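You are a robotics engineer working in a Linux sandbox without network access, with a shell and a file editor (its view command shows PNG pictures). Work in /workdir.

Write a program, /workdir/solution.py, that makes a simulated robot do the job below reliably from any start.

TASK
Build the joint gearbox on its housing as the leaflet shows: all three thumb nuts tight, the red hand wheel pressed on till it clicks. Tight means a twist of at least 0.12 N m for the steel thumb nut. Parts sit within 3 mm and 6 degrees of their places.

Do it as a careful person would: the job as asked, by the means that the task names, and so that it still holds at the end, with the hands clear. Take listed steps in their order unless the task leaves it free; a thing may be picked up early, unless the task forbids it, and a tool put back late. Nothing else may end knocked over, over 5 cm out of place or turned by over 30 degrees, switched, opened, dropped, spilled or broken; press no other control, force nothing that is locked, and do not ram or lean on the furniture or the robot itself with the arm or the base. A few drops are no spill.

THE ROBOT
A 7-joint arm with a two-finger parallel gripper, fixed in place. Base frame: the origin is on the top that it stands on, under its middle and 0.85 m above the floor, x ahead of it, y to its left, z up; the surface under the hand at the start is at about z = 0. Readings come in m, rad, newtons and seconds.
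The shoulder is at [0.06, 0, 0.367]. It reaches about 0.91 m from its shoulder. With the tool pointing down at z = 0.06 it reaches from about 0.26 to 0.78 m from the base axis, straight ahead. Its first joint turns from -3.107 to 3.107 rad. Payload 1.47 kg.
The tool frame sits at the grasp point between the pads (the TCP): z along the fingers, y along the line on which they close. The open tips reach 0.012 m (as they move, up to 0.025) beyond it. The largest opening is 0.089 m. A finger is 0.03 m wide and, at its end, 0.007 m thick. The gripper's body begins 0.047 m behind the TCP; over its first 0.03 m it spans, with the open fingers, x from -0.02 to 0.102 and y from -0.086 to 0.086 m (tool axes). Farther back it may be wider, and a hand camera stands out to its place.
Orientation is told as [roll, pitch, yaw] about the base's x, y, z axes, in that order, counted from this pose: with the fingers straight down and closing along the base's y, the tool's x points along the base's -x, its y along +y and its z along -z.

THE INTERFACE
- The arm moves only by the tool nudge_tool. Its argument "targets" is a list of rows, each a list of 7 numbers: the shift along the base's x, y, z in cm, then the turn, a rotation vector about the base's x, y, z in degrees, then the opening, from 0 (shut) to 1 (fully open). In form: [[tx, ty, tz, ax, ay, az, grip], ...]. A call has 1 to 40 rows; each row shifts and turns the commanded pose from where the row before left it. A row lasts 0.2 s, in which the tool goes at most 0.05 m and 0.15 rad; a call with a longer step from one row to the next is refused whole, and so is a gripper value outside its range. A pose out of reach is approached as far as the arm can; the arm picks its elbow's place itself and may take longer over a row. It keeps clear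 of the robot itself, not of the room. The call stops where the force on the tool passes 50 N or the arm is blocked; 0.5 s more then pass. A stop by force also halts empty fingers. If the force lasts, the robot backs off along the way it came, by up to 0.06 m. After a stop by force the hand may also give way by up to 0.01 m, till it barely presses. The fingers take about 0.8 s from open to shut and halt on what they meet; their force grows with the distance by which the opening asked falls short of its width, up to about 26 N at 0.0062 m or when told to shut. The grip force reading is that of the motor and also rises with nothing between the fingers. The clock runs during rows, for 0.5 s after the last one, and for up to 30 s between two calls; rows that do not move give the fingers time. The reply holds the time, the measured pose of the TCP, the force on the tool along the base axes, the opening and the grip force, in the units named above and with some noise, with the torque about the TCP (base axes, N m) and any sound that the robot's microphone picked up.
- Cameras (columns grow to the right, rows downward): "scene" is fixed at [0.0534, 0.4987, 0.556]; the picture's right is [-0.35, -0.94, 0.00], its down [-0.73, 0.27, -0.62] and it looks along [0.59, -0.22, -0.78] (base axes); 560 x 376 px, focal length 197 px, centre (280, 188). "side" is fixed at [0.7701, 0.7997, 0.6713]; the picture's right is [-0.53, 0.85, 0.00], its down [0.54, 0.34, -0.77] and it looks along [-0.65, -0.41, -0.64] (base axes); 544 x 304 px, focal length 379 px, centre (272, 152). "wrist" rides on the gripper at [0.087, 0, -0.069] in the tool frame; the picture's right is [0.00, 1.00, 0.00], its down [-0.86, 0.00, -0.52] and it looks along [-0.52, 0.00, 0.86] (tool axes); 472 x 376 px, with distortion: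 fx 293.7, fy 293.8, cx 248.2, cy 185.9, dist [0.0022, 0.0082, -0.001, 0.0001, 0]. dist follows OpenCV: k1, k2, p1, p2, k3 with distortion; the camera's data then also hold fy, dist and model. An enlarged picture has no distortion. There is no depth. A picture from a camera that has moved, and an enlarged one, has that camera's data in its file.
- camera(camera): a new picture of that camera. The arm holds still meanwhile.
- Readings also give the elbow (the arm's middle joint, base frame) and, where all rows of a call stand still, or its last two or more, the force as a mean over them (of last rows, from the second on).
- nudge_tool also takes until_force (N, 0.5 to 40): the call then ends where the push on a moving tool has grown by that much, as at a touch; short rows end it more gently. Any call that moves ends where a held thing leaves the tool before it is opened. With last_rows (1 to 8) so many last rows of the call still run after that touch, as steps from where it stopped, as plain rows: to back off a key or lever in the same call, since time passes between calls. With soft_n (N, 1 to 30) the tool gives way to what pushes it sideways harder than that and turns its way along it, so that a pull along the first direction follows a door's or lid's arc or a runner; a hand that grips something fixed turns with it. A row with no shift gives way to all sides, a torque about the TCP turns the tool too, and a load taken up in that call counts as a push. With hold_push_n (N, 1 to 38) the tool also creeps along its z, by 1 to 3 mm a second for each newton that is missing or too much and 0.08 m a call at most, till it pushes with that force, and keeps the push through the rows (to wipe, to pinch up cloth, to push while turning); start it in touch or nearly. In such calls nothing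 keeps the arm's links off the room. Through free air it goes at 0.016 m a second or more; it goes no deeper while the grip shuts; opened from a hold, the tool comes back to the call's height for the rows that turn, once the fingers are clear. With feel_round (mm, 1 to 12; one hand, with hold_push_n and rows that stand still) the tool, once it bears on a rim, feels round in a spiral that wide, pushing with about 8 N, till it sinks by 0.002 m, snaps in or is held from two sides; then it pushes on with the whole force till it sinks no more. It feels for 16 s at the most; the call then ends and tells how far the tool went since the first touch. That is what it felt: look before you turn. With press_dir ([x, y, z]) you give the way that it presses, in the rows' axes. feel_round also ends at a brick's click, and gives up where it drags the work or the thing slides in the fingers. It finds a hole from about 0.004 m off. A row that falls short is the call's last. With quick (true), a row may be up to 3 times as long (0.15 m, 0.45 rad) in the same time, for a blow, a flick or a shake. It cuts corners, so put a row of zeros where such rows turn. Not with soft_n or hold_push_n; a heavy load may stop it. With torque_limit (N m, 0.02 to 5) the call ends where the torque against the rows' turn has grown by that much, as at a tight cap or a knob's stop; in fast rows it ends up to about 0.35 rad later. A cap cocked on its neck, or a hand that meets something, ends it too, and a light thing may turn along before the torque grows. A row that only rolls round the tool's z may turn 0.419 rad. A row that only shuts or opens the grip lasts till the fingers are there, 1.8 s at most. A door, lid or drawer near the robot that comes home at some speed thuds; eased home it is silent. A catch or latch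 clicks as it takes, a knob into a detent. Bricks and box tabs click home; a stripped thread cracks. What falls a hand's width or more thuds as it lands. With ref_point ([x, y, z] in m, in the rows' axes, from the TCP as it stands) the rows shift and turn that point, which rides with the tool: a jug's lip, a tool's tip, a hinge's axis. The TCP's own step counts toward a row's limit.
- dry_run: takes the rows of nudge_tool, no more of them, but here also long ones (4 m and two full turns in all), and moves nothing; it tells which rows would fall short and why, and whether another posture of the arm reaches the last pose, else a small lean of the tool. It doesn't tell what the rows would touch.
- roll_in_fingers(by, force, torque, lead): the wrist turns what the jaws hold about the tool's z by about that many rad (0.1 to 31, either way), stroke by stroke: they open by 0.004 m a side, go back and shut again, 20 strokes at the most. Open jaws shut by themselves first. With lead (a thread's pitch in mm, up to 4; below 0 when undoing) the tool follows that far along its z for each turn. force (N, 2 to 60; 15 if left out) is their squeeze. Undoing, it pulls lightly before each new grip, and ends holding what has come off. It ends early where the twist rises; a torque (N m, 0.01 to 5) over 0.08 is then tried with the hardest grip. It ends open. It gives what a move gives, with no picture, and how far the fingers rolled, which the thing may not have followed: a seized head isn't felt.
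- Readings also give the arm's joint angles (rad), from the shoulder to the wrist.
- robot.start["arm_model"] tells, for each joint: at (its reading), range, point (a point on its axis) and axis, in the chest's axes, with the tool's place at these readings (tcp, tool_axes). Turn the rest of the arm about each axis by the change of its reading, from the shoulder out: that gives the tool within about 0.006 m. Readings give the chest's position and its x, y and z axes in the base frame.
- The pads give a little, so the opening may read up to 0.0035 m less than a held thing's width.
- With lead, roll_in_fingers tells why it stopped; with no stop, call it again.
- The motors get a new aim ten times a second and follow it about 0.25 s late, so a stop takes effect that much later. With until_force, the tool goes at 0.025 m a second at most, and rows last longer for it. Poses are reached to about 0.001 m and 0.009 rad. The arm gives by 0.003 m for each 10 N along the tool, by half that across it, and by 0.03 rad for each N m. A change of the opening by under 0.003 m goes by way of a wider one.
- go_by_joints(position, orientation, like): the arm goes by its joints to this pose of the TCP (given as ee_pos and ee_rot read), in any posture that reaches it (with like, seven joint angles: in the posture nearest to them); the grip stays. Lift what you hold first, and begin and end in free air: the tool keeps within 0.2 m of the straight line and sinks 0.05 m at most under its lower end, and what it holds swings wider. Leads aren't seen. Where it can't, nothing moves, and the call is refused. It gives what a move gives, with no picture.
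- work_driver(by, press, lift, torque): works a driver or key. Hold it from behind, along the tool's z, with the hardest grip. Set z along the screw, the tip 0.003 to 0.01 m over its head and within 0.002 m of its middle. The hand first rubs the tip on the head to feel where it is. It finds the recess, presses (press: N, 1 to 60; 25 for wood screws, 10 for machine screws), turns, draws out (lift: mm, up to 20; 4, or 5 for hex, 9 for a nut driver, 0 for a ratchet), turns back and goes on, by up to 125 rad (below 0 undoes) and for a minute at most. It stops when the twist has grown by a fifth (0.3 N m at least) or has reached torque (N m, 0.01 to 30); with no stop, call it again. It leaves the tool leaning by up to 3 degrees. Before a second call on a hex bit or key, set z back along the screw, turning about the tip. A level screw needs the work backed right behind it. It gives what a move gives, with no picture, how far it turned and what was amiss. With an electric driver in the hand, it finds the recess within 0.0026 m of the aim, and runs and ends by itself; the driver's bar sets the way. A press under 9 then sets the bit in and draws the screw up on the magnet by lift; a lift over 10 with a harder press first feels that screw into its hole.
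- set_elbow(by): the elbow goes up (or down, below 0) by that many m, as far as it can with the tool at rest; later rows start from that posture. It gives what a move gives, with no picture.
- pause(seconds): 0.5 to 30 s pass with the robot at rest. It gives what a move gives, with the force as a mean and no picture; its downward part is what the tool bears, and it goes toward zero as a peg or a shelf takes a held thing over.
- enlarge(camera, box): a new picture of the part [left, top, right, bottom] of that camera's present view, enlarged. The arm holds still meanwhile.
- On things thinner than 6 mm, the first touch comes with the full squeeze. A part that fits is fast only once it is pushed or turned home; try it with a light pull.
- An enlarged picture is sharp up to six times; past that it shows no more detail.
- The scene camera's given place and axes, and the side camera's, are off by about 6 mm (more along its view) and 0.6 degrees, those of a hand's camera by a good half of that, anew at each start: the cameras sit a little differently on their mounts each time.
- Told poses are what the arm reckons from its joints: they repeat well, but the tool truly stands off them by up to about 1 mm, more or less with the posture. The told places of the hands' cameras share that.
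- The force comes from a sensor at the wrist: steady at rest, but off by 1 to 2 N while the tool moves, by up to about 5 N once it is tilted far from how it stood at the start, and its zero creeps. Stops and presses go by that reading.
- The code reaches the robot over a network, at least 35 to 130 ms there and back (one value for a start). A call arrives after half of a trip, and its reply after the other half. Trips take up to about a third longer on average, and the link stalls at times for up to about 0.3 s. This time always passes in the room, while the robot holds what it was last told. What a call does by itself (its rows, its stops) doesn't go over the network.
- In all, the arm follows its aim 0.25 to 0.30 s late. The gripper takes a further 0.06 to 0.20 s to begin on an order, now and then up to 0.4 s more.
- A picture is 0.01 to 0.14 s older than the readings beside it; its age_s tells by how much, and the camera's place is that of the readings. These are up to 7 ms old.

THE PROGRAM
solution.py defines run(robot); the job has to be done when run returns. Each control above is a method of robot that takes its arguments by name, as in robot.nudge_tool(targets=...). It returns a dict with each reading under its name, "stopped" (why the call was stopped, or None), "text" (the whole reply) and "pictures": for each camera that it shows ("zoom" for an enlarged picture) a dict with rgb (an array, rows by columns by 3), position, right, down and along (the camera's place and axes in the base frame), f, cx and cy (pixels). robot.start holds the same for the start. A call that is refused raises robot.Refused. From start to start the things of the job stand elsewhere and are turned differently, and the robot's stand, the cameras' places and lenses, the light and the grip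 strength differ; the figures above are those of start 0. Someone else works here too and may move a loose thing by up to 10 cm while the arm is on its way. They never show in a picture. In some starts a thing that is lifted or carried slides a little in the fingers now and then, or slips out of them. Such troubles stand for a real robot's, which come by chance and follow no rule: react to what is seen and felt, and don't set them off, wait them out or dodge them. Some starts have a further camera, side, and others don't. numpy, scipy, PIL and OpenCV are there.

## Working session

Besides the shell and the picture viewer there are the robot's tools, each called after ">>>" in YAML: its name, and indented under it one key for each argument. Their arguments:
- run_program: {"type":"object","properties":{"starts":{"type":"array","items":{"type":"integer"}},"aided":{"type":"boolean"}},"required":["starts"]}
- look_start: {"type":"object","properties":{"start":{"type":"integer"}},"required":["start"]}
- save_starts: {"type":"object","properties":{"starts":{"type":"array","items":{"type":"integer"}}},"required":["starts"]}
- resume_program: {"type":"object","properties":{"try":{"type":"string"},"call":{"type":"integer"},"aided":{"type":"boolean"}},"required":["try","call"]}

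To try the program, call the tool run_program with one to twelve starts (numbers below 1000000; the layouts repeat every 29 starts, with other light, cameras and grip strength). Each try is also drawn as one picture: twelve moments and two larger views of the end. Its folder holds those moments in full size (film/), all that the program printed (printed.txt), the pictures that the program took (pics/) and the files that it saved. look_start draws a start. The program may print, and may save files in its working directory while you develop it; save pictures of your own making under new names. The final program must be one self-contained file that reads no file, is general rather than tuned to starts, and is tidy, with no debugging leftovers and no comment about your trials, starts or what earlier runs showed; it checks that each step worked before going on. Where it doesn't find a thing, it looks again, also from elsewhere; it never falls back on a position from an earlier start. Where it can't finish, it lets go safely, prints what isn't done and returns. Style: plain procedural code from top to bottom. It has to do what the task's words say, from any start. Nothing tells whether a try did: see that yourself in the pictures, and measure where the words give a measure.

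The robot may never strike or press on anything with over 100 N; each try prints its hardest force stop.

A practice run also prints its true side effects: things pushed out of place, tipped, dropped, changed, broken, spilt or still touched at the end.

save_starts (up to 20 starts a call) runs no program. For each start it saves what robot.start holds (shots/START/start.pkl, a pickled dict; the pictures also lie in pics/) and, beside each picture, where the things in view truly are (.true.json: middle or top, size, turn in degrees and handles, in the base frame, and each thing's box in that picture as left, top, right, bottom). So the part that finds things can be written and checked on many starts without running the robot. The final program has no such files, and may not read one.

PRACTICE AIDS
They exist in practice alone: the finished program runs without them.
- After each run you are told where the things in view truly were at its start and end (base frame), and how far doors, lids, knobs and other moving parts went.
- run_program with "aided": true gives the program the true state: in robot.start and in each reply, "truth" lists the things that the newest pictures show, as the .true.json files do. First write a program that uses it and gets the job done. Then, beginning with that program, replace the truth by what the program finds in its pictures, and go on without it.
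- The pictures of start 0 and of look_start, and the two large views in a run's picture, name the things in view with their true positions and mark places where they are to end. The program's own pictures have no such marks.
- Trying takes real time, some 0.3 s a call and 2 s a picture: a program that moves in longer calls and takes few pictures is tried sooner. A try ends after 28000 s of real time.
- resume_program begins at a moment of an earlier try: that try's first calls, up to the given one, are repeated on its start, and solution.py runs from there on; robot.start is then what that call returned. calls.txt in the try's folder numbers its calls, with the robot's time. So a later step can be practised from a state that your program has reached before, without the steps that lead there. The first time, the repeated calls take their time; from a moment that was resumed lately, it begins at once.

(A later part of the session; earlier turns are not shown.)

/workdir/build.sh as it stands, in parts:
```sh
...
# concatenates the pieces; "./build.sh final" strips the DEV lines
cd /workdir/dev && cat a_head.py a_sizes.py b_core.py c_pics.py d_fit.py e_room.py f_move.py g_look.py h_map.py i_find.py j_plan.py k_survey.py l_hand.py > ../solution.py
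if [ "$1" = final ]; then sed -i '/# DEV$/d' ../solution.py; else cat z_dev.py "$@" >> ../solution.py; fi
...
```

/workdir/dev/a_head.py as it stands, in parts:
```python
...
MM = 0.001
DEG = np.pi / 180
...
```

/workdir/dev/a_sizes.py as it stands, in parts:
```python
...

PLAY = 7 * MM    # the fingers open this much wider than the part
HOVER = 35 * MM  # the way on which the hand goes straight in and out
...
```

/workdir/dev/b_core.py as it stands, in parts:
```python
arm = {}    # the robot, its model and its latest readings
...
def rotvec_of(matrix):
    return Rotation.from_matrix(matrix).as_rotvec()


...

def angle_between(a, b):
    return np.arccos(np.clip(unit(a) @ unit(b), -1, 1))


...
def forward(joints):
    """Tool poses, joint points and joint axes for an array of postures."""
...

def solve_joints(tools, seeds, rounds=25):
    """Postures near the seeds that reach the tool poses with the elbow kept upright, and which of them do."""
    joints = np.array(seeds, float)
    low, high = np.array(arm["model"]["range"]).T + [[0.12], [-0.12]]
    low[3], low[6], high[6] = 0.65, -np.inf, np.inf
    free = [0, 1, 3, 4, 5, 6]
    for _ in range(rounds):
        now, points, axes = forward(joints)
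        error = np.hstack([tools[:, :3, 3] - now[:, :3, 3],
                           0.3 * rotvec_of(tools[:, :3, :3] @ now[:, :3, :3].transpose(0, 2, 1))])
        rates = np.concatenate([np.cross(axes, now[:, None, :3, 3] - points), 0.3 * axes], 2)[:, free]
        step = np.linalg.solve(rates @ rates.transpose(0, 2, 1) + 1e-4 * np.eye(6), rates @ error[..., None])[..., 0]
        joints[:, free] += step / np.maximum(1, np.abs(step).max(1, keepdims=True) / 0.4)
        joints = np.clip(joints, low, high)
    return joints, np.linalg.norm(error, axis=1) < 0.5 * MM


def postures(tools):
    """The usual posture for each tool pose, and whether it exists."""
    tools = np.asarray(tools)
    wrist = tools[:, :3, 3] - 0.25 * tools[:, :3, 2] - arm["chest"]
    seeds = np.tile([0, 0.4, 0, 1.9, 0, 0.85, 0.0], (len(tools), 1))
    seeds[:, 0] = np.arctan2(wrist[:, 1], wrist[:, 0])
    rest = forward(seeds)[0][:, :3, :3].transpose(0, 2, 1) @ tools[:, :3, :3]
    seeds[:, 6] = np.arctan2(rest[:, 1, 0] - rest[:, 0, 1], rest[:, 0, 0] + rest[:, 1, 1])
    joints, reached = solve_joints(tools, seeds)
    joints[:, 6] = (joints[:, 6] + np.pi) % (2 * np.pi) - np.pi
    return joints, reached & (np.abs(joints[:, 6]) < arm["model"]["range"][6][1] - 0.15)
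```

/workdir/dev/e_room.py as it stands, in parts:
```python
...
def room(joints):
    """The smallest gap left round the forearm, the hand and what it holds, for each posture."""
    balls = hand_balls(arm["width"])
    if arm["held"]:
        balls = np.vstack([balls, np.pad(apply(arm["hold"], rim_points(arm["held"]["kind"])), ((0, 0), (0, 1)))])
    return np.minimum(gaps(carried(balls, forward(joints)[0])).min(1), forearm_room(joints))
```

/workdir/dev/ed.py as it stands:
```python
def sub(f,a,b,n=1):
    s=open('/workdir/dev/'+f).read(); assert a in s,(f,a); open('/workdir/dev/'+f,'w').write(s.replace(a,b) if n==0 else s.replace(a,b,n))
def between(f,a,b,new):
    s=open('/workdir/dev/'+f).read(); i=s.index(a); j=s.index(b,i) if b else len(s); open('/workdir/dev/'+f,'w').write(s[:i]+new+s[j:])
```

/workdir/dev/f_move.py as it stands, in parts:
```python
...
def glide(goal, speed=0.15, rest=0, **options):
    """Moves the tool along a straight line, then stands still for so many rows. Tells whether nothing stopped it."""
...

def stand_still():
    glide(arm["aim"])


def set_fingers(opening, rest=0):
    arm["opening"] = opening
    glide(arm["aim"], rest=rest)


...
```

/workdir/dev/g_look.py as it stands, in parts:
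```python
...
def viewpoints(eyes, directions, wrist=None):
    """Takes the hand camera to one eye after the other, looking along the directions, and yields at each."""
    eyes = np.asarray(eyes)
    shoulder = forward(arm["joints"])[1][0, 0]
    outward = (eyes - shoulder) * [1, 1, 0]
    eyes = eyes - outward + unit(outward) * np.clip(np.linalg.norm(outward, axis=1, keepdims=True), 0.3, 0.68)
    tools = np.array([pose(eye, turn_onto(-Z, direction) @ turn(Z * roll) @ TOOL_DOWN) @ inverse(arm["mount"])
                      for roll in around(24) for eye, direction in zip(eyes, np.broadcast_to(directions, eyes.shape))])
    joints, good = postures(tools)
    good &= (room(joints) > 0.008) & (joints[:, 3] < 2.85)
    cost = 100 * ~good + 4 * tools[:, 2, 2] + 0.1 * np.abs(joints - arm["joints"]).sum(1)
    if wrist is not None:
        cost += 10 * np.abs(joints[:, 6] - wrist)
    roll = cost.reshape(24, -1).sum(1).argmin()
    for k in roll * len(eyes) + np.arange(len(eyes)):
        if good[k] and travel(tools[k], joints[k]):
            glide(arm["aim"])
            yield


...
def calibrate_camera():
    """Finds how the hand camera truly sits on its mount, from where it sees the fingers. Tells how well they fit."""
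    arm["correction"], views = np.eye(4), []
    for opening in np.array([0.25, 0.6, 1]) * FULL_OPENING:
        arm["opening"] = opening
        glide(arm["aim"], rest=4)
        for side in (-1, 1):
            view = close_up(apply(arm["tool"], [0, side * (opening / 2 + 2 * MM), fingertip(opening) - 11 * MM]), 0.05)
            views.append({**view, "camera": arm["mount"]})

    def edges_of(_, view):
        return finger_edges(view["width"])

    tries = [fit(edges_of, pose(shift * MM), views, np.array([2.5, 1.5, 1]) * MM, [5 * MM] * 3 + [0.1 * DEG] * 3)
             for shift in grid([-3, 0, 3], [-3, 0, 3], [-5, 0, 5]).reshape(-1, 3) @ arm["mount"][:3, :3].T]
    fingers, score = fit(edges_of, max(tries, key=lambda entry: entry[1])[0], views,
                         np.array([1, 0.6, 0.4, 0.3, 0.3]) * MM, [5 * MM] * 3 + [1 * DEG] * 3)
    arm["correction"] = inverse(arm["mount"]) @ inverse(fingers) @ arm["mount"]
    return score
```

```bash
cd /workdir && cat dev/l_hand.py dev/z_dev.py dev/env.py dev/fake.py dev/t_fake.py dev/t_find.py dev/t_plan.py dev/x_nut.py lg.sh
```

```text
# ---------------------------------------------------------------- handling a part

def span_of(kind):
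    return 1.15 * np.hypot(2 * radius_of(kind), height_of(kind)) + 0.012


def neighbours(part):
    return [other for other in world["fixed"][:1] + world["parts"]
            if other is not part and np.linalg.norm(middle_of(other) - middle_of(part)) < 0.13]


def look_closely(part):
    """Corrects the pose of a loose part from where the hand hovers. Tells whether the part is there."""
    kind, frame = part["kind"], part["pose"]
    view = close_up(middle_of(part), span_of(kind))
    edges_of, tilt = edges_for(kind, neighbours(part)), 1e-5 if frame[2, 2] > 0.9999 else 2 * DEG
    piece = cut_out(view, kind, middle_of(part))
    slack, fits = [5 * MM, 5 * MM, 1e-6, tilt, tilt, 10 * DEG], []
    for shift in np.vstack([0 * X, 2.5 * MM * radial(around(6))]):
        fits.append(fit(edges_of, shifted(frame, shift), [view], np.array([2.5, 1.5, 1, 0.6, 0.5]) * MM, slack,
                        pivot=Z * height_of(kind) / 2))
    found, score = max(fits, key=lambda entry: entry[1])
    colour = 1 if kind in GREY else colour_overlap(kind, found, [piece])
    log(" close", kind, "%.2f %.2f" % (score, colour), (found - frame)[:3, 3] * 1e3, rotvec_of(found[:3, :3] @ frame[:3, :3].T) / DEG)  # DEV
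    snap("close_" + kind, view, [(edges_of, found)])  # DEV
    if score > 0.45 and colour > 0.4:
        part["pose"] = found
    return score > 0.45 and colour > 0.4


def holding():
    """Whether the part is still between the fingers."""
    if arm["held"]:
        arm["held"]["pose"] = arm["tool"] @ arm["hold"]
    return bool(arm["held"]) and arm["width"] > arm["held width"] - 4 * MM


def let_go(back):
    """Opens the fingers a little and draws them back."""
    holding()
    arm["held"], arm["opening"] = None, max(arm["width"], arm["held width"]) + PLAY
    glide(arm["aim"], rest=2)
    glide(shifted(arm["aim"], back), speed=0.1)


def take(part, way):
    """Picks a part up. Tells whether the hand has it."""
    back = HOVER * way_in(way["tool"])
    set_fingers(way["width"] + PLAY)
    if not travel(shifted(way["tool"], back), way["joints"]):
        return False
    glide(shifted(way["tool"], back))
    if not look_closely(part):
        find_again(part)
        return False
    tool = part["pose"] @ inverse(way["hold"])
    glide(shifted(tool, 0.7 * back))
    glide(tool, until_force=5)
    if np.linalg.norm((arm["tool"] - tool)[:3, 3]) < 2.5 * MM:
        arm["opening"] = 0
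        glide(arm["aim"], rest=2)
    log(" grip %.1f of %.1f" % (arm["width"] * 1e3, way["width"] * 1e3), arm["force"])  # DEV
    arm["held width"] = min(arm["width"], way["width"])
    if not -4.5 * MM < arm["width"] - way["width"] < 2 * MM:
        arm["held width"] = way["width"]
        let_go(back)
        find_again(part)
        return False
    arm["held"], arm["hold"] = part, inverse(arm["tool"]) @ part["pose"]
    arm["hold"][1, 3] = way["hold"][1, 3]
    glide(shifted(tool, 0.5 * back + 0.5 * HOVER * Z), speed=0.06)
    return True


def measure_hold():
    """Looks how the part sits between the fingers. Tells whether it could be made out."""
    kind, frame = arm["held"]["kind"], arm["tool"] @ arm["hold"]
    view = close_up(apply(frame, Z * height_of(kind) / 2), span_of(kind))
    pinch = apply(inverse(arm["hold"]), Z * (fingertip(arm["width"]) - 4 * MM))
    slack = [0.3 * MM, 0.3 * MM, 0.5 * MM, 0.5 * DEG, 4 * DEG, 2 * DEG]
    found, score = fit(edges_for(kind), frame, [view], np.array([2, 1.2, 0.8, 0.5, 0.5]) * MM, slack,
                       arm["tool"][:3, :3], pinch)
    hold = inverse(arm["tool"]) @ found
    log(" hold", kind, "%.2f" % score, (apply(hold, pinch) - apply(arm["hold"], pinch)) * 1e3, rotvec_of(hold[:3, :3] @ arm["hold"][:3, :3].T) / DEG, "w %.1f" % (arm["width"] * 1e3), arm["force"])  # DEV
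    snap("hold_" + kind, view, [(edges_for(kind), found)])  # DEV
    if score > 0.4:
        arm["hold"] = hold
    return score > 0.4


def carry(goals, rise):
    """Brings the held part over the best of the goals, and returns that goal."""
    for _ in range(3):
        if not holding():
            break
        cost, goal, joints = best_goal(arm["held"], arm["hold"], arm["held width"], goals, rise, arm["joints"])
        if cost < np.inf and travel(shifted(goal @ inverse(arm["hold"]), Z * rise), joints):
            glide(shifted(goal @ inverse(arm["hold"]), Z * rise))
            measure_hold()
            glide(shifted(goal @ inverse(arm["hold"]), Z * rise))
            return goal if holding() else None
    return None


def height_over(goal):
    return (arm["tool"] @ arm["hold"] - goal)[2, 3]


def lower(goal, enough):
    """Lowers the held part to a goal, feeling for the way in where it catches. Tells whether it got down far enough."""
    tool = goal @ inverse(arm["hold"])
    for attempt in range(4):
        glide(shifted(tool, -Z * 0.5 * MM), speed=0.02, until_force=4)
        log("  over %.1f" % (height_over(goal) * 1e3))  # DEV
        if not holding() or height_over(goal) < enough or attempt == 3:
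            break
        glide(arm["aim"], hold_push_n=8, feel_round=2 + attempt, press_dir=[0, 0, -1])
        tool = pose([*arm["tool"][:2, 3], tool[2, 3]], tool[:3, :3])
    return height_over(goal) < enough


def screw_down():
    """Turns the held nut down till it is tight."""
    for _ in range(6):
        reply = note(arm["robot"].roll_in_fingers(by=31, force=15, torque=0.2, lead=1.0))
        log("  roll", arm["tool"][:3, 3] * 1e3, reply["stopped"], extra(reply), [k for k in reply if k not in ("text", "pictures")][12:])  # DEV
        arm["opening"] = arm["width"]
        snap("roll", close_up(apply(arm["tool"], Z * 0.025), 0.05), [(edges_for("nut"), arm["tool"] @ arm["hold"])])  # DEV
        if "tight" in reply["text"] or "twist" in reply["text"] or (arm["tool"] @ arm["hold"])[2, 3] < FLOOR_TOP + 0.0265:
            break


def check_seat(part, seat):
    """Looks whether a part that was let go sits in its seat, and keeps its exact pose."""
    kind = part["kind"]
    part["pose"] = seat
    view = close_up(middle_of(part), span_of(kind))
    edges_of = edges_for(kind, neighbours(part))
    found, score = fit(edges_of, seat, [view], np.array([1.5, 1, 0.6, 0.5]) * MM, [2 * MM, 2 * MM, 1e-6, 1e-6, 1e-6, 0.3])
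    log(" seat", kind, "%.2f" % score, (found - seat)[:3, 3] @ arm["tool"][:3, :3] * 1e3, rotvec_of(found[:3, :3] @ seat[:3, :3].T) / DEG)  # DEV
    snap("seat_" + kind, view, [(edges_of, found)])  # DEV
    part["pose"] = found
    return score > 0.4


def seats_for(kind, pin):
    """The poses in which a kind of part is in its place."""
    built = {part["kind"]: part["pose"] for part in world["parts"] if part["built"]}
    seat = world["housing"] @ pose(np.array([*pin, SEAT_HEIGHTS[kind]]) * MM)
    if kind in ("bearing", "disc"):
        cam = heading(inverse(world["housing"]) @ built["shaft"])
        seat = seat @ pose(3 * MM * radial(cam), turn(-Z * cam / 8))
    if kind == "flange":
        seat = pose(seat[:3, 3], built["disc"][:3, :3])
    return np.array([seat @ spun(angle) for angle in np.arange(0, 6.28, REPEATS.get(kind, 15 * DEG))])


def mount(kind, pin):
    """One attempt at putting a part of a kind in its place. Tells whether it is there now."""
    loose = [part for part in world["parts"] if part["kind"] == kind and not part["built"]]
    seats, rise = seats_for(kind, pin), (ENTRY_HEIGHTS[kind] - SEAT_HEIGHTS[kind] + 8) * MM
    keep_state((kind, pin))  # DEV
    for part in sorted(loose, key=lambda part: np.linalg.norm(middle_of(part) - seats[0, :3, 3]) - part["pose"][2, 2]):
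        way = plan_move(part, seats, rise)
        log(kind, np.round(pin), middle_of(part) * 1e3, "tilt %.0f" % (angle_between(part["pose"][:3, 2], Z) / DEG), way and "direct %d lean %.0f aside %.0f slant %.0f cost %.1f" % (way["direct"], way["lean"] / DEG, way["aside"] * 1e3, angle_between(way["tool"][:3, 2], -Z) / DEG, way["cost"]))  # DEV
        if way:
            break
    else:
        return False
    if not take(part, way):
        return False
    goal = carry(way["goals"], rise if way["direct"] else HOVER)
    if goal is None:
        let_go(Z * 0.01)
        find_again(part)
        return False
    if not way["direct"]:
        glide(shifted(goal @ inverse(arm["hold"]), Z * 5 * MM), speed=0.06)
        glide(shifted(goal @ inverse(arm["hold"]), -Z * 2 * MM), speed=0.006, until_force=2.5)
        let_go(HOVER * way_in(arm["tool"]))
        part["pose"] = goal
        return False
    if kind == "bearing":
        centred = pose([*world["housing"][:2, 3], goal[2, 3]], goal[:3, :3])
        glide(shifted(centred @ inverse(arm["hold"]), Z * rise))
        lower(shifted(centred, Z * 0.017), 2 * MM)
        glide(shifted(goal @ inverse(arm["hold"]), Z * 0.016))
    if kind == "nut":
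        down = lower(shifted(goal, Z * 9 * MM), 5 * MM)
        screw_down()
    elif kind == "wheel":
        down = lower(goal, 10 * MM)
        glide(arm["aim"], rest=10, hold_push_n=30)
        log("  over %.1f" % (height_over(goal) * 1e3))  # DEV
    else:
        down = lower(goal, 1.5 * MM)
    let_go(Z * max(HOVER, rise - height_of(kind) + 0.01))
    part["built"] = check_seat(part, goal) or down
    if not part["built"]:
        find_again(part)
    return part["built"]


# ---------------------------------------------------------------- the job

def run(robot):
    robot = Counting(robot)  # DEV
    arm.update(robot=robot, model=robot.start["arm_model"], chest=np.array(robot.start["chest position"]),
               lens=as_view(robot.start["pictures"]["wrist"]), correction=np.eye(4), opening=FULL_OPENING, held=None)
    note(robot.start)
    arm["mount"] = inverse(arm["tool"]) @ arm["lens"]["camera"]
    centre = [(0, 0)]
    steps = [(kind, pin) for kind, pins in (("shaft", centre), ("bearing", centre), ("disc", centre), ("roller", PINS),
                                            ("ring", centre), ("nut", STUDS), ("flange", centre), ("wheel", centre))
             for pin in pins]
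    if survey():
        while steps and any(mount(*steps[0]) for _ in range(4)):
            steps.pop(0)
    glide(shifted(arm["aim"], Z * 0.06))
    keep_state("end")  # DEV
    print("Not done: " + ", ".join(kind for kind, _ in steps) if steps else "The gearbox is built.")


import os, sys  # DEV
T0 = time.time()  # DEV
def log(*a):  # DEV
    np.set_printoptions(suppress=True, precision=2, linewidth=250)  # DEV
    with open('log.txt', 'a') as f: print('%d|%d' % (getattr(arm['robot'], 'n', 0), time.time() - T0), *a, file=f)  # DEV
def extra(r):  # DEV
    known = ('clock', 'ee_pos', 'ee_rot', 'ft_force', 'torque:', 'grip_width', 'grip_force', 'joint angles', 'elbow', 'chest', 'mean force')  # DEV
    return ' / '.join(l for l in r['text'].splitlines() if l.strip() and not l.startswith(known))[:420]  # DEV
def pack(v):  # DEV
    v = {k: x for k, x in v.items() if k != 'tones'}  # DEV
    v['rgb'] = cv2.imencode('.png', v['rgb'])[1]  # DEV
    if 'plain' in v: v['plain'] = pack(v['plain'])  # DEV
    return v  # DEV
def snap(tag, v, items):  # DEV
    im = cv2.resize(np.ascontiguousarray(v['rgb'][..., ::-1]), None, fx=1.5, fy=1.5, interpolation=cv2.INTER_CUBIC)  # DEV
    for (e, f), col in zip(items, [(0, 255, 0), (255, 0, 255), (255, 255, 0)] * 9):  # DEV
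        for p in (edge_pixels(v, f, e(f, v))[1] + .5) * 1.5 - .5: cv2.circle(im, (int(p[0] * 8), int(p[1] * 8)), 6, col, -1, cv2.LINE_AA, 3)  # DEV
    name = 's%04d_%s' % (getattr(arm['robot'], 'n', 0), tag)  # DEV
    cv2.imwrite(name + '.jpg', im)  # DEV
    with open('snaps.pkl', 'ab') as f: pickle.dump((name, pack(v), [f for _, f in items]), f)  # DEV
def keep_state(tag):  # DEV
    with open('states.pkl', 'ab') as f: pickle.dump((getattr(arm['robot'], 'n', 0), tag, {k: v for k, v in world.items() if k not in ('free', 'cloud', 'tried')}, {k: v for k, v in arm.items() if k not in ('robot', 'lens')}), f)  # DEV
class Counting:  # DEV
    def __init__(s, r): s.r, s.n, s.start, s.Refused = r, 0, r.start, r.Refused  # DEV
    def __getattr__(s, k):  # DEV
        s.n += 1  # DEV
        return getattr(s.r, k)  # DEV
import sys,os,pickle,json,time,glob
sys.path[:0]=['/workdir','/workdir/dev']
import solution as S
from solution import *
np.set_printoptions(suppress=True,linewidth=200,precision=3)
def unpack(v):
    v=dict(v); v['rgb']=cv2.imdecode(v['rgb'],1)
    if 'plain' in v: v['plain']=unpack(v['plain'])
    return v
def load(n):
    D=pickle.load(open(sorted(glob.glob(f'/workdir/runs/*_start{n}/survey.pkl'))[-1],'rb'))
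    for k in('sharp','own'): D[k]=[unpack(v) for v in D.get(k,[])]
    D['out']=[[unpack(v) for v in t] for t in D['out']]
    st=pickle.load(open(f'/workdir/shots/{n%29}/start.pkl','rb'))
    arm.update(model=st['arm_model'],chest=np.array(st['chest position']),held=None,width=FULL_OPENING,mount=D['mount'],correction=D['corr'],joints=np.array(st['joint angles']),lens=as_view(st['pictures']['wrist']))
    return D
def truth(n):
    T={}
    for c in('scene','side','wrist'):
        for t in json.load(open(f'/workdir/shots/{n%29}/pics/000_{c}.true.json'))['things']: T[tuple(t['centre'])]=t
    return list(T.values())
def bgr(v): return np.ascontiguousarray(v['rgb'][...,::-1])
def tile(ims,cols):
    h=max(i.shape[0] for i in ims); w=max(i.shape[1] for i in ims); M=np.zeros(((len(ims)+cols-1)//cols*h,cols*w,3),np.uint8)
    for k,i in enumerate(ims): M[k//cols*h:k//cols*h+i.shape[0],k%cols*w:k%cols*w+i.shape[1]]=i if i.ndim==3 else i[...,None]
    return M
def show(im,name='t'): cv2.imwrite(f'/workdir/pics/{name}.png',im)
def draw(v,kind,frame,sc=2,col=(0,255,0)):
    im=cv2.resize(bgr(v),None,fx=sc,fy=sc,interpolation=cv2.INTER_CUBIC)
    for p in (edge_pixels(v,frame,edges_for(kind)(frame,v))[1]+.5)*sc-.5: cv2.circle(im,(int(p[0]*8),int(p[1]*8)),4,col,-1,cv2.LINE_AA,3)
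    return im
KEY={'shaft':'shaft','bearing':'bearing','roller':'roller','disc':'disc','ring':'cover ring','flange':'flange','nut':'nut','wheel':'wheel'}
def match(p,T):
    c=[(np.linalg.norm(middle_of(p)-t['centre'])*1e3,t['tilt'],t['yaw']) for t in T if KEY[p['kind']] in t['name']]
    return min(c) if c and min(c)[0]<15 else None
def prep(n):
    D=load(n); B=D['board']; world.clear(); world.update(board=B,map=B,fixed=[],parts=[]); D['hs']=fit_board(D['sharp']); B=world['board']
    return D
def cloud(n,D):
    f=f'/workdir/dev/cache/cloud{n}.npy'
    if not os.path.exists(f):
        t=time.time(); P=[v['plain'] for v in D['sharp']]; np.save(f,solid_cloud([P[k:k+3] for k in (0,2,4)]+D['out'])); print('cloud',time.time()-t)
    world['cloud']=np.load(f)
def stream(f):
    out=[]
    with open(f,'rb') as h:
        while True:
            try: out.append(pickle.load(h))
            except EOFError: return out
def snaps(run): return [(n,unpack(v),fr) for n,v,fr in stream(f'/workdir/runs/{run}/snaps.pkl')]
def state(run,call=0,mapped=False):
    st=stream(f'/workdir/runs/{run}/states.pkl'); n,tag,w,a=([s for s in st if s[0]<=call] or st[:1])[-1]
    world.clear(); world.update(w); arm.update(a); arm['lens']=as_view(pickle.load(open('/workdir/shots/0/start.pkl','rb'))['pictures']['wrist'])
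    if mapped: world['cloud']=np.load(f'/workdir/runs/{run}/cloud.npy'); build_map()
    return n,tag
"""kinematic stand-in for the robot, to check code paths offline"""
import pickle, numpy as np
from scipy.spatial.transform import Rotation
class Fake:
    class Refused(Exception): pass
    def __init__(s,S,n):
        s.S=S; s.start=pickle.load(open(f'/workdir/shots/{n}/start.pkl','rb')); s.q=np.array(s.start['joint angles']); s.w=0.0888; s.n=0; s.pics=0
        s.T=S.pose(s.start['ee_pos'],Rotation.from_euler('xyz',s.start['ee_rot']).as_matrix()@S.TOOL_DOWN)
    def rep(s):
        s.n+=1
        return {'ee_pos':s.T[:3,3].copy(),'ee_rot':Rotation.from_matrix(s.T[:3,:3]@s.S.TOOL_DOWN).as_euler('xyz'),'joint angles':s.q.copy(),'grip_width':s.w,'ft_force':[0,0,0],'torque':[0,0,0],'grip_force':0,'stopped':None,'text':'','clock':0}
    def nudge_tool(s,targets,**k):
        for r in targets:
            s.T=s.S.pose(s.T[:3,3]+np.array(r[:3])/100,s.S.turn(np.radians(r[3:6]))@s.T[:3,:3]); s.w=r[6]*0.0889
        s.q=s.S.solve_joints(s.T[None],s.q[None])[0][0]; return s.rep()
    def go_by_joints(s,position,orientation,like):
        s.T=s.S.pose(position,Rotation.from_euler('xyz',orientation).as_matrix()@s.S.TOOL_DOWN); s.q=np.array(like); return s.rep()
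    def pic(s):
        p=dict(s.start['pictures']['wrist']); C=s.T@s.S.arm['mount']; s.pics+=1
        p.update(position=C[:3,3],right=C[:3,0],down=C[:3,1],along=C[:3,2]); return p
    def camera(s,camera): return {**s.rep(),'pictures':{camera:s.pic()}}
    def enlarge(s,camera,box):
        assert box[0]>=0 and box[1]>=0 and box[2]<=472 and box[3]<=376
        p=s.pic(); k=472/(box[2]-box[0]); p.update(f=p['f']*k,cx=(p['cx']-box[0])*k,cy=(p['cy']-box[1])*k,dist=None); return {**s.rep(),'pictures':{'zoom':p}}
"""runs the job steps on the kinematic stand-in, with vision stubbed out"""
exec(open('/workdir/dev/env.py').read())
import fake
n=int(sys.argv[1]); os.makedirs(f'/tmp/w{n}',exist_ok=True); os.chdir(f'/tmp/w{n}'); os.system('rm -f *')
class F(fake.Fake):
    def rep(s):
        r=super().rep()
        if s.w==0: r['grip_width']=s.last-S.PLAY
        else: s.last=s.w
        return r
    def roll_in_fingers(s,**k): return {**s.rep(),'text':'tight'}
R=F(S,n); f0=S.fit
if len(sys.argv)>2:
    S.fit=lambda e,fr,*a,**k:(f0(e,fr,*a,**k) and fr,0.9); sv=S.survey; S.solid_cloud=lambda t:np.load(f'/workdir/dev/cache/cloud{n}.npy'); S.spot_parts=lambda *a:0
else:
    S.fit=lambda e,fr,*a,**k:(fr,0.9); sv=lambda:glide(shifted(arm['tool'],Z*0.05))
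S.colour_overlap=lambda *a:1
def survey():
    sv(); world.update(pickle.load(open(f'/tmp/world{n}.pkl','rb'))); build_map()
    for p in world['parts']: p['pose']=grounded(p['kind'],p['pose']); p['built']=False
    if len(sys.argv)>2: look_for('nut',np.array([.3,.6,0]),0.13)
    return True
S.survey=survey; S.snap=lambda *a:0
S.run(R); print(R.n,R.pics)
exec(open('/workdir/dev/env.py').read())
for n in map(int,sys.argv[1:]):
    t=time.time(); D=prep(n); B=world['board']; T=truth(n); cloud(n,D); t=time.time()
    places=apply(B,grid(np.arange(-.22,.22,.003),np.arange(-.40,.40,.003),np.arange(.005,.051,.005)))
    spot_parts(D['sharp'],places,COUNTS)
    print(n,'%.0fs'%(time.time()-t),end='')
    for k in COUNTS:
        s='';bad=0
        for p in world['tried']:
            if p['kind']==k:
                m=match(p,T); acc=any(p is q for q in world['parts']); tl=angle_between(p['pose'][:3,2],Z)/DEG
                if acc and m and m[0]<(6 if k=='shaft' else 4) and min(abs(tl-m[1]),abs(180-tl-m[1]) if k in TWO_FACED else 99)<6: s+=' %.2f'%p['score']
                elif acc: s+=' [%.2f t%.0f z%.0f %s]'%(p['score'],tl,middle_of(p)[2]*1e3,'e%.1f t%d'%m[:2] if m else '?')
                elif not m: bad=max(bad,p['score'])
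        print(' ',k,s,'(%.2f)'%bad if bad else '',end=';')
    print()
    pickle.dump(dict(world),open(f'/tmp/world{n}.pkl','wb'))
exec(open('/workdir/dev/env.py').read())
for n in map(int,sys.argv[1:]):
    D=load(n); del D; world.clear(); world.update(pickle.load(open(f'/tmp/world{n}.pkl','rb'))); t=time.time(); build_map(); print(n,'map %.1f'%(time.time()-t),end=' '); H=world['housing']; t=time.time()
    for kind in ('shaft','bearing','disc','roller','ring','nut','flange','wheel'):
        for k,p in enumerate(sorted([p for p in world['parts'] if p['kind']==kind],key=lambda p:-p['pose'][2,2])):
            xy=PINS[k] if kind=='roller' else STUDS[k] if kind=='nut' else (3,0) if kind in('bearing','disc') else (0,0)
            z=dict(ring=20,nut=28,flange=2,wheel=41).get(kind,0)
            seats=np.array([H@pose(np.array([*xy,z])*MM)@spun(a) for a in np.arange(0,2*np.pi-1e-6,REPEATS.get(kind,15*DEG))])
            w=plan_move(p,seats,0.05)
            L=apply(inverse(world['board']),middle_of(p))
            if not w: print('\n   NONE',kind,L,'t%.0f'%(angle_between(p['pose'][:3,2],Z)/DEG),end='')
            elif not w['direct'] or w['cost']>2.5 or w['lean']>0.2: print('\n  ',kind,L,'t%.0f'%(angle_between(p['pose'][:3,2],Z)/DEG),'direct' if w['direct'] else 'stage t%.0f'%(angle_between(w['goals'][0][:3,2],Z)/DEG),'lean %.0f aside %.0f slant %.0f cost %.1f'%(w['lean']/DEG,w['aside']*1e3,angle_between(w['tool'][:3,2],-Z)/DEG,w['cost']),end='')
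            p['pose']=seats[0]
    print('\n   %.0fs'%(time.time()-t))
import numpy as np, time
from scipy.spatial.transform import Rotation
def run(robot):
    T0=time.time(); z0=robot.start['ee_pos'][2]-0.049; S={'r':robot.start}
    np.set_printoptions(suppress=True,precision=3,linewidth=250)
    def go(tag,rows,**k):
        r=S['r']=robot.nudge_tool(targets=rows,**k)
        ex=[l for l in r['text'].splitlines() if l.startswith(('heard','stopped'))]
        if tag: print('%s t%d z%.1f j%.2f w%.1f'%(tag,time.time()-T0,(r['ee_pos'][2]-z0)*1e3,r['joint angles'][6],r['grip_width']*1e3),np.round(r.get('mean force',r['ft_force']),1),np.array(r['torque']),ex,file=open('log.txt','a'))
        return r
    def roll(a,g,step=0.4):
        n=int(abs(a)/step)+1; ax=-Rotation.from_euler('xyz',robot.start['ee_rot']).as_matrix()[:,2]
        return [[0,0,0,*np.degrees(ax*a/n),g]]*n
    still=lambda g,n=2:[[0]*6+[g]]*n
    go('rest',still(0,3)); j=S['r']['joint angles'][6]; go('probe',roll(0.3,0)); sg=np.sign(S['r']['joint angles'][6]-j)
    go('wind',roll(-2.8-sg*S['r']['joint angles'][6],0))
    go('down',[[0,0,-.4,0,0,0,0]]*2); go('down',[[0,0,-.1,0,0,0,0]]*10,until_force=5)
    go('load',[[0,0,-.15,0,0,0,0]]+still(0))
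    total=0; op=0.03/0.0889
    for s in range(8):
        for part in range(3 if s in(0,5,6,7) else 1):
            a=5.6/(3 if s in(0,5,6,7) else 1); j=S['r']['joint angles'][6]
            r=go('turn%d'%s,roll(a,0,0.4 if total<29 else 0.1)+still(0),torque_limit=0.15); total+=abs(r['joint angles'][6]-j)
            if r['stopped']: break
        print('total',total,file=open('log.txt','a'))
        if r['stopped']: break
        go('',still(op)); go('',roll(-5.6,op)); robot.enlarge(camera='wrist',box=[189,220,307,314])
        go('shut',still(0)); go('load',[[0,0,-.089,0,0,0,0]]+still(0))
    for k in range(6):
        r=go('more',roll(0.03,0)+still(0))
        if abs(r['torque'][2])>0.3: break
    go('open',still(op,3)); robot.enlarge(camera='wrist',box=[189,220,307,314])
    go('shut',still(0)); go('again',roll(0.4,0,0.02)+still(0),torque_limit=0.15); go('rest',still(0)); go('open',still(op,3))
#!/bin/bash
sed -E "s/joints allow a turn about the tool's z of: \[[^]]*\]( \/ )?//; s/the force on the tool changed by as much as was asked; the commanded pose now lies on the row's line, as far along as the tool got/TOUCH/; s/ +/ /g; s/'//g" "$@"
```

```bash
cd /workdir && ls runs runs/009_start15 | head -120 && ./lg.sh runs/010*/log.txt | head -70; nproc; free -g
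```

```text
runs:
003_start0
004_start0
005_start0
006_start0
006_start2
006_start4
007_start0
007_start15
007_start2
007_start3
007_start6
008_start0
008_start1
008_start10
008_start12
008_start16
008_start21
008_start22
008_start23
008_start3
008_start4
008_start7
008_start8
009_start15
009_start2
009_start26
010_start15

runs/009_start15:
calls.txt
cloud.npy
film
film.png
log.txt
look0387.pkl
pics
printed.txt
s0167_close_shaft.jpg
s0175_hold_shaft.jpg
s0182_seat_shaft.jpg
s0187_close_bearing.jpg
s0195_hold_bearing.jpg
s0203_seat_bearing.jpg
s0208_close_disc.jpg
s0216_hold_disc.jpg
s0221_seat_disc.jpg
s0226_close_roller.jpg
s0234_hold_roller.jpg
s0239_seat_roller.jpg
s0244_close_roller.jpg
s0252_hold_roller.jpg
s0257_seat_roller.jpg
s0261_close_roller.jpg
s0268_hold_roller.jpg
s0273_seat_roller.jpg
s0278_close_roller.jpg
s0286_hold_roller.jpg
s0291_seat_roller.jpg
s0296_close_roller.jpg
s0303_hold_roller.jpg
s0308_seat_roller.jpg
s0312_close_roller.jpg
s0319_hold_roller.jpg
s0324_seat_roller.jpg
s0329_close_roller.jpg
s0337_hold_roller.jpg
s0342_seat_roller.jpg
s0347_close_roller.jpg
s0391_close_roller.jpg
s0399_hold_roller.jpg
s0406_seat_roller.jpg
s0411_close_roller.jpg
s0421_hold_roller.jpg
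s0428_seat_roller.jpg
s0432_close_ring.jpg
s0440_hold_ring.jpg
s0445_seat_ring.jpg
s0450_close_nut.jpg
s0458_hold_nut.jpg
s0462_roll.jpg
s0464_roll.jpg
s0466_roll.jpg
s0469_seat_nut.jpg
s0473_close_nut.jpg
s0480_hold_nut.jpg
s0489_close_nut.jpg
s0497_hold_nut.jpg
s0501_roll.jpg
s0503_roll.jpg
s0505_roll.jpg
s0508_seat_nut.jpg
s0512_close_nut.jpg
s0520_hold_nut.jpg
s0524_roll.jpg
s0526_roll.jpg
s0528_roll.jpg
s0531_seat_nut.jpg
s0535_close_flange.jpg
s0543_hold_flange.jpg
s0548_seat_flange.jpg
s0553_close_wheel.jpg
s0561_hold_wheel.jpg
s0567_seat_wheel.jpg
snaps.pkl
solution.py
states.pkl
survey.pkl
rest t1 z49.0 j1.53 w20.8 [ 0.4 0.2 -0.6] [-0.03 0.06 0. ] []
probe t2 z49.8 j1.80 w20.8 [ 0.3 0.1 -0.7] [0. 0.06 0.01] []
wind t6 z49.5 j-2.28 w20.8 [ 0.6 0.2 -0.7] [-0.02 0.1 0.01] []
down t8 z41.7 j-2.27 w20.8 [0.4 0.3 0. ] [0. 0.07 0.01] []
down t13 z41.7 j-2.27 w20.8 [0.5 0.3 0.2] [-0.04 0.09 0.02] ["stopped in row 4: TOUCH"]
load t17 z41.7 j-2.27 w20.8 [ 0. -0.6 2.3] [-0.03 0.09 0.02] []
turn0 t24 z40.6 j-0.63 w20.8 [ 0.2 0.4 -0.6] [-0.04 0.06 0.01] []
turn0 t28 z40.6 j1.02 w20.8 [ 0.3 0.3 -0.7] [-0.04 0.06 0.01] []
turn0 t35 z39.8 j2.68 w20.8 [ 0.4 0.7 -0.6] [0.02 0.08 0.01] []
total 4.946
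shut t45 z40.2 j-2.26 w20.8 [-0.4 1.5 -0.3] [0.05 0.1 0.03] []
load t50 z40.2 j-2.26 w20.8 [-1.5 2.3 1.3] [0.03 0.12 0.01] []
turn1 t66 z38.9 j2.68 w20.8 [-1.4 3.3 -0.6] [0.09 0.08 0.02] []
total 9.89
shut t76 z39.5 j-2.26 w21.1 [-0.6 1.4 -0.1] [0.02 0.09 0.03] []
load t81 z39.5 j-2.26 w21.1 [-1.8 2.5 1.6] [0. 0.1 0.01] []
turn2 t99 z38.5 j2.67 w20.8 [-1.4 1. -0.2] [ 0.01 0.03 -0.02] []
total 14.822000000000001
shut t112 z38.2 j-2.26 w21.1 [-1.1 1. -0.1] [0.01 0.14 0.03] []
load t118 z38.2 j-2.27 w21.1 [-2.7 -0.1 2.4] [0.02 0.16 0.03] []
turn3 t144 z37.1 j2.68 w20.8 [ 0.2 0.9 -0.3] [-0.04 0.06 -0.01] []
total 19.764000000000003
shut t156 z37.8 j-2.26 w21.1 [-0.5 1.6 -0.1] [0. 0.09 0.02] []
load t161 z37.8 j-2.26 w21.1 [-1.7 2.5 1.6] [0.01 0.11 0.02] []
turn4 t177 z36.8 j2.67 w20.8 [-0.9 0.7 -0.2] [ 0.02 0.07 -0.01] []
total 24.696000000000005
shut t187 z36.9 j-2.26 w21.1 [-0.4 1.5 -0.1] [0.05 0.08 0.02] []
load t191 z36.9 j-2.26 w21.1 [-1.6 2.4 1.6] [0. 0.11 0.02] []
turn5 t199 z36.2 j-0.62 w21.1 [-0. 1.2 0.9] [-0.03 0.03 -0.02] []
turn5 t208 z35.9 j1.02 w20.8 [-2.8 1.1 -0. ] [0.1 0.12 0.03] []
turn5 t218 z35.8 j2.66 w20.8 [-0.6 2.2 -0.3] [0.07 0.06 0. ] []
total 29.616000000000007
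shut t230 z35.8 j-2.25 w21.1 [-0.1 1.3 -0. ] [0.01 0.09 0.03] []
load t235 z35.8 j-2.25 w21.1 [-0.3 2.9 1.6] [-0.04 0.05 0.02] []
turn6 t259 z35.5 j-0.62 w21.1 [-0.1 1.4 0.3] [-0.03 0.02 0. ] []
turn6 t282 z35.2 j1.01 w20.8 [-2.5 1.2 0. ] [-0.02 0.11 0.03] []
turn6 t307 z34.9 j2.66 w20.8 [-0.1 0.5 -0.3] [-0.06 0.04 0.01] []
total 34.52900000000001
shut t318 z35.0 j-2.25 w21.1 [-0.4 1.4 -0.2] [-0.02 0.03 0.03] []
load t324 z35.0 j-2.25 w21.1 [-2.7 0.6 2.8] [0. 0.11 0.02] []
turn7 t350 z34.5 j-0.62 w21.1 [-0.1 0.4 -0.2] [-0.05 0.04 -0.01] []
turn7 t370 z33.9 j0.82 w20.8 [ 0.6 0.2 -0.5] [-0.02 0.08 -0.12] [stopped in row 18: the torque grew by the amount asked; the commanded pose is now the measured one]
total 37.60100000000001
more t375 z34.0 j0.83 w20.8 [ 0.6 0.4 -0.3] [-0.07 0.08 0.15] []
more t380 z33.9 j0.86 w20.8 [ 0.2 0.5 -0.4] [-0.06 0.05 0.14] []
more t385 z33.9 j0.89 w20.8 [ 0.2 0.4 -0.3] [-0.01 0.06 0.11] []
more t392 z33.9 j0.92 w21.1 [ 0.5 0.3 -0.4] [-0.06 0.05 0.2 ] []
more t399 z33.9 j0.94 w21.1 [ 0.7 0.3 -0.3] [-0.09 0.04 0.21] []
more t406 z33.9 j0.97 w21.1 [ 0.6 0.3 -0.3] [-0.09 0.07 0.19] []
open t410 z33.9 j0.97 w30.1 [ 0.2 0.3 -0.4] [-0.02 0.03 0.01] []
shut t417 z33.9 j0.97 w21.1 [ 0.2 0.2 -0.5] [-0.02 0. 0.05] []
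again t423 z33.9 j0.98 w21.1 [ 0.2 0.4 -0.2] [-0.04 0.04 -0.05] [stopped in row 3: the torque grew by the amount asked; the commanded pose is now the measured one]
rest t428 z33.9 j0.98 w21.1 [ 0.3 0.3 -0.4] [-0.02 0.03 -0.03] []
open t433 z33.9 j0.98 w30.1 [ 0.3 0.3 -0.4] [-0.04 0.05 0.01] []
2
               total        used        free      shared  buff/cache   available
Mem:               3           0           3           0           0           3
Swap:              0           0           0
```

View /workdir/start0/pics/000_side.png

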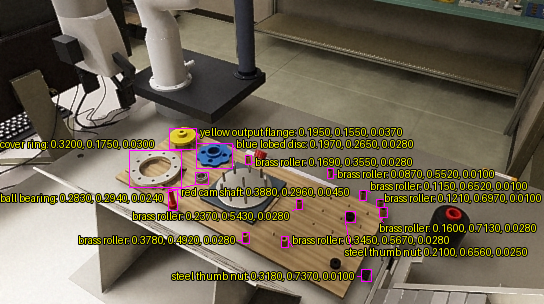

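```bash
cd /workdir && cat > /tmp/e1.py <<'EOF'
exec(open('/workdir/dev/ed.py').read())
between('a_sizes.py','PLAY = 7',None,'''PAD_HALF = 14.3 * MM
PAD_SETBACK = 0.9 * MM
ROW_TIME = 0.2
PLAY = 7 * MM        # the fingers open this much wider than the part
HOVER = 35 * MM      # the way on which the hand goes straight down and up
STEEPEST = 73 * DEG  # the most that the hand leans
LYING = (90 * DEG, 90 * DEG)
SETTLING_TILTS = {"roller": 20, "nut": 22, "wheel": 25, "bearing": 25}  # degrees from which a part drops onto its face
TIGHT = 0.135        # the twist (N m) that a nut has to stand

# The leaflet's steps, with the heights of a part's underside over the housing's floor: where it meets what it goes
# onto, how far it slides by itself, and where it sits in the end.
HEIGHTS = {"shaft": (30, 0, 0), "bearing": (53, 0, 0), "disc": (53, 0, 0), "roller": (41, 0, 0), "ring": (53, 20, 20),
           "nut": (41, 34, 28), "flange": (35, 2, 2), "wheel": (53, 42, 41)}
''')
sub('b_core.py','''def angle_between(a, b):''','''def distance(a, b):
    return np.linalg.norm((b - a)[:3, 3])


def twist_between(a, b):
    """The rotation vector that turns pose a into pose b."""
    return rotvec_of(b[:3, :3] @ a[:3, :3].T)


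def angle_between(a, b):''')
sub('b_core.py','rounds=25','rounds=16')
sub('b_core.py','''        rates = np.concatenate([np.cross(axes''','''        if np.abs(error).max() < 0.02 * MM:
            break
        rates = np.concatenate([np.cross(axes''')
sub('b_core.py','return joints, reached & (np.abs','return joints, reached & (joints[:, 3] < 2.85) & (np.abs')
sub('g_look.py','''    shoulder = forward(arm["joints"])[1][0, 0]
    outward = (eyes - shoulder)''','''    outward = (eyes - arm["shoulder"])''')
sub('g_look.py','good &= (room(joints) > 0.008) & (joints[:, 3] < 2.85)','good &= room(joints) > 0.008')
sub('g_look.py','''            glide(arm["aim"])
            yield''','''            stand_still()
            yield''')
sub('g_look.py','''        arm["opening"] = opening
        glide(arm["aim"], rest=4)''','''        set_fingers(opening, rest=4)''')
EOF
python3 /tmp/e1.py && tail -c 300 dev/a_sizes.py | cat -A | tail -3; head -5 dev/b_core.py; for f in dev/[a-l]_*.py; do echo $f $(head -c 3 $f | xxd -p) $(tail -c 3 $f | xxd -p); done; ./lg.sh runs/009_start15/log.txt | cut -c1-210 | sed -n '1,60p'
```

```text
# onto, how far it slides by itself, and where it sits in the end.$
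HEIGHTS = {"shaft": (30, 0, 0), "bearing": (53, 0, 0), "disc": (53, 0, 0), "roller": (41, 0, 0), "ring": (53, 20, 20),$
           "nut": (41, 34, 28), "flange": (35, 2, 2), "wheel": (53, 42, 41)}$

arm = {}    # the robot, its model and its latest readings
world = {}  # what has been seen: board, housing, loose parts, built parts, other things


dev/a_core.py
dev/a_head.py
dev/a_sizes.py
dev/b_core.py
dev/c_pics.py
dev/d_fit.py
dev/e_room.py
dev/f_move.py
dev/g_look.py
dev/h_map.py
dev/i_find.py
dev/j_plan.py
dev/k_survey.py
dev/l_hand.py
0|0 2 [MemTotal:, 4080368, kB, MemFree:, 3658840, kB, MemAvailable:, 3715464]
12|25 calib 0.98 [ 3.13 2.88 -10.38] [-0.21 0.07 -0.24]
15|31 true up 0.87 [264.7 410.5 38. ]
18|37 true up 0.86 [265.03 409.17 38. ]
21|43 true up 0.86 [266.32 409.26 38. ]
21|43 tilt [ 0.18 -0.02] left [ 0.04 0.06 0.05 -0.11 -0.08 0.05]
151|226 found [(disc, 0.82, [197, 265, 27], 0), (flange, 0.9, [195, 155, 36], 0), (ring, 0.96, [320, 175, 29], 0), (wheel, 0.93, [117, 480, 8], 0), (shaft, 0.84, [375, 496, 44], 0), (roller, 0.91, [378, 603, 27
163|257 housing 0.72 4 [265.32 409.88 37.65] -0.2921870097992497 moved [-0.35 0.12 -0.35]
163|258 shaft [0 0] [374.65 495.7 44.5 ] tilt 0 direct 1 lean 0 aside 0 slant 0 cost 0.4
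167|263 close shaft 0.82 0.88 [-0.46 -0.57 -0. ] [-0. -0. 0.46]
169|265 glide [ 0. 0. -24.5] {until_force: 5} err [-0.3 -0.33 0.82] F [-0.2 0.3 0.1] w 18.2 
170|268 grip 12.2 of 12.0 [-0.25 -0.01 -0.05]
175|279 hold shaft 0.90 [-0.01 0.13 0.2 ] [-0.26 -1.21 0.27] w 12.2 [-0.1 0.3 -0.2]
177|282 glide [ 0. 0. -38.5] {until_force: 4} err [ 0.61 1.07 30.2 ] F [-0.2 0.4 -0.5] w 12.2 stopped in row 4: TOUCH
177|282 over 29.7
178|331 glide [0. 0. 0.] {hold_push_n: 8, feel_round: 2, press_dir: [0, 0, -1]} err [ 0.1 -0.3 -31.3] F [-0.25 -2.51 6.87] w 11.5 the tool went since the first touch: [0.0003, 0.0003, -0.0012]
179|334 glide [0. 0. 1.1] {until_force: 4} err [ 0. 0.1 -1.1] F [-0.7 -0.6 4.1] w 11.5 
179|334 over -1.6
182|339 seat shaft 0.81 [-0.18 -0.44 -0. ] [0. 0. 8.32]
182|339 bearing [0 0] [378.64 438.78 24. ] tilt 0 direct 1 lean 0 aside 0 slant 0 cost 1.3
187|344 close bearing 0.95 1.00 [-0.36 -0.05 -0. ] [ 0. -0. 0.]
189|346 glide [ -0. -0. -24.5] {until_force: 5} err [0.32 0.36 0.69] F [-0.2 0.1 0.1] w 38.7 
190|350 grip 32.0 of 32.0 [-0.3 0.01 0.17]
195|356 hold bearing 0.98 [ 0.05 -0.24 0.54] [-0.02 0.33 0.09] w 32.0 [-0.1 -0.1 -0.5]
198|361 glide [ 0. 0. -44.5] {until_force: 4} err [0.63 0.54 0.46] F [-0.1 0. -0.3] w 32.0 
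198|361 over -0.0
200|365 glide [ 0. 0. -16.5] {until_force: 4} err [0.06 0.52 0.36] F [-0.2 -0.1 -0.3] w 32.0 
200|365 over -0.1
203|369 seat bearing 0.93 [ 0.39 -0.53 -0. ] [ 0. -0. 0.]
203|370 disc [0 0] [197.45 265.02 28. ] tilt 0 direct 1 lean 10 aside 11 slant 10 cost 1.5
208|376 close disc 0.92 0.82 [-0.79 -0.18 -0. ] [ 0. -0. 0.07]
210|378 glide [ -1.07 -1.85 -24.41] {until_force: 5} err [ 0.59 0.9 -0.24] F [ 0. -0.2 0.2] w 48.0 
211|381 grip 40.0 of 41.0 [-0.06 -0.08 0.39]
216|389 hold disc 0.94 [-0.45 -0.45 0.58] [-0.02 0.09 -0.12] w 40.0 [ 0. -0.2 -0.7]
218|395 glide [ 0. 0. -61.5] {until_force: 4} err [-0.99 0.52 1.12] F [ 0. 0. -0.7] w 40.0 
218|395 over 0.6
221|399 seat disc 0.90 [ 0.1 -0.82 -0.01] [ 0. -0. 0.43]
221|409 roller [52. 0.] [217.86 533.89 28. ] tilt 0 direct 1 lean 10 aside 0 slant 10 cost 1.7
226|419 close roller 0.97 0.82 [-0.17 0.28 -0. ] [-0. 0. 0.]
228|421 glide [ -1.85 -1.07 -24.41] {until_force: 5} err [0.66 0.14 0.32] F [-0.1 -0.1 -0.2] w 21.8 
229|424 grip 13.4 of 14.0 [-0.02 -0.11 0.02]
234|433 hold roller 0.98 [-0.06 -0.18 0.05] [ 0.09 0.18 -0.13] w 13.4 [ 0. -0.2 -0.3]
236|440 glide [ 0. 0. -49.5] {until_force: 4} err [-0.13 0.25 0.58] F [0.3 0. 0.1] w 13.4 stopped in row 13: TOUCH
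236|440 over 0.1
239|444 seat roller 0.97 [-0.41 -0.39 0.07] [-0. 0. -0.]
239|455 roller [40. 33.] [186.87 526.92 28. ] tilt 0 direct 1 lean 20 aside 0 slant 20 cost 1.8
244|467 close roller 0.98 0.94 [-0.03 -0.11 -0. ] [0. 0. 0.]
246|468 glide [ -4.11 1.1 -24.13] {until_force: 5} err [-0.12 0.12 -0.34] F [ 0.1 -0.2 -0.3] w 20.8 
247|471 grip 13.4 of 14.0 [ 0.29 -0.21 -0.19]
252|480 hold roller 0.98 [ 0.07 -0.35 0.27] [-0.02 0.18 0.33] w 13.4 [ 0.2 -0.2 0. ]
254|487 glide [ 0. 0. -49.5] {until_force: 4} err [-0.78 0.32 0.45] F [ 0. -0.4 1.3] w 13.4 
254|487 over -0.0
257|492 seat roller 0.96 [-0.12 -0.7 0.05] [-0. 0. -0.]
257|502 roller [ 9. 51.] [377.81 602.76 28. ] tilt 0 direct 1 lean 10 aside 0 slant 10 cost 1.9
261|514 close roller 0.97 0.91 [ 0.03 -0.23 -0. ] [0. 0. 0.]
263|516 glide [ -1.51 1.51 -24.41] {until_force: 5} err [0.54 0.69 0.52] F [ 0.1 0.4 -0.2] w 20.8 
264|521 grip 13.4 of 14.0 [ 0.14 0.15 -0.35]
268|531 hold roller 0.99 [ 0.19 -0.32 0.41] [ 0.15 0.06 -0.38] w 13.4 [-0.2 0. -0.2]
270|540 glide [ 0. 0. -49.5] {until_force: 4} err [ 0.09 -0.36 0.26] F [-2.2 -0.2 1. ] w 13.4 
270|540 over -0.3bash: xxd: command not found
bash: xxd: command not found
bash: xxd: command not found
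bash: xxd: command not found
bash: xxd: command not found
bash: xxd: command not found
bash: xxd: command not found
bash: xxd: command not found
bash: xxd: command not found
bash: xxd: command not found
bash: xxd: command not found
bash: xxd: command not found
bash: xxd: command not found
bash: xxd: command not found
bash: xxd: command not found
bash: xxd: command not found
bash: xxd: command not found
bash: xxd: command not found
bash: xxd: command not found
bash: xxd: command not found
bash: xxd: command not found
bash: xxd: command not found
bash: xxd: command not found
bash: xxd: command not found
bash: xxd: command not found
bash: xxd: command not found
bash: xxd: command not found
bash: xxd: command not found
```

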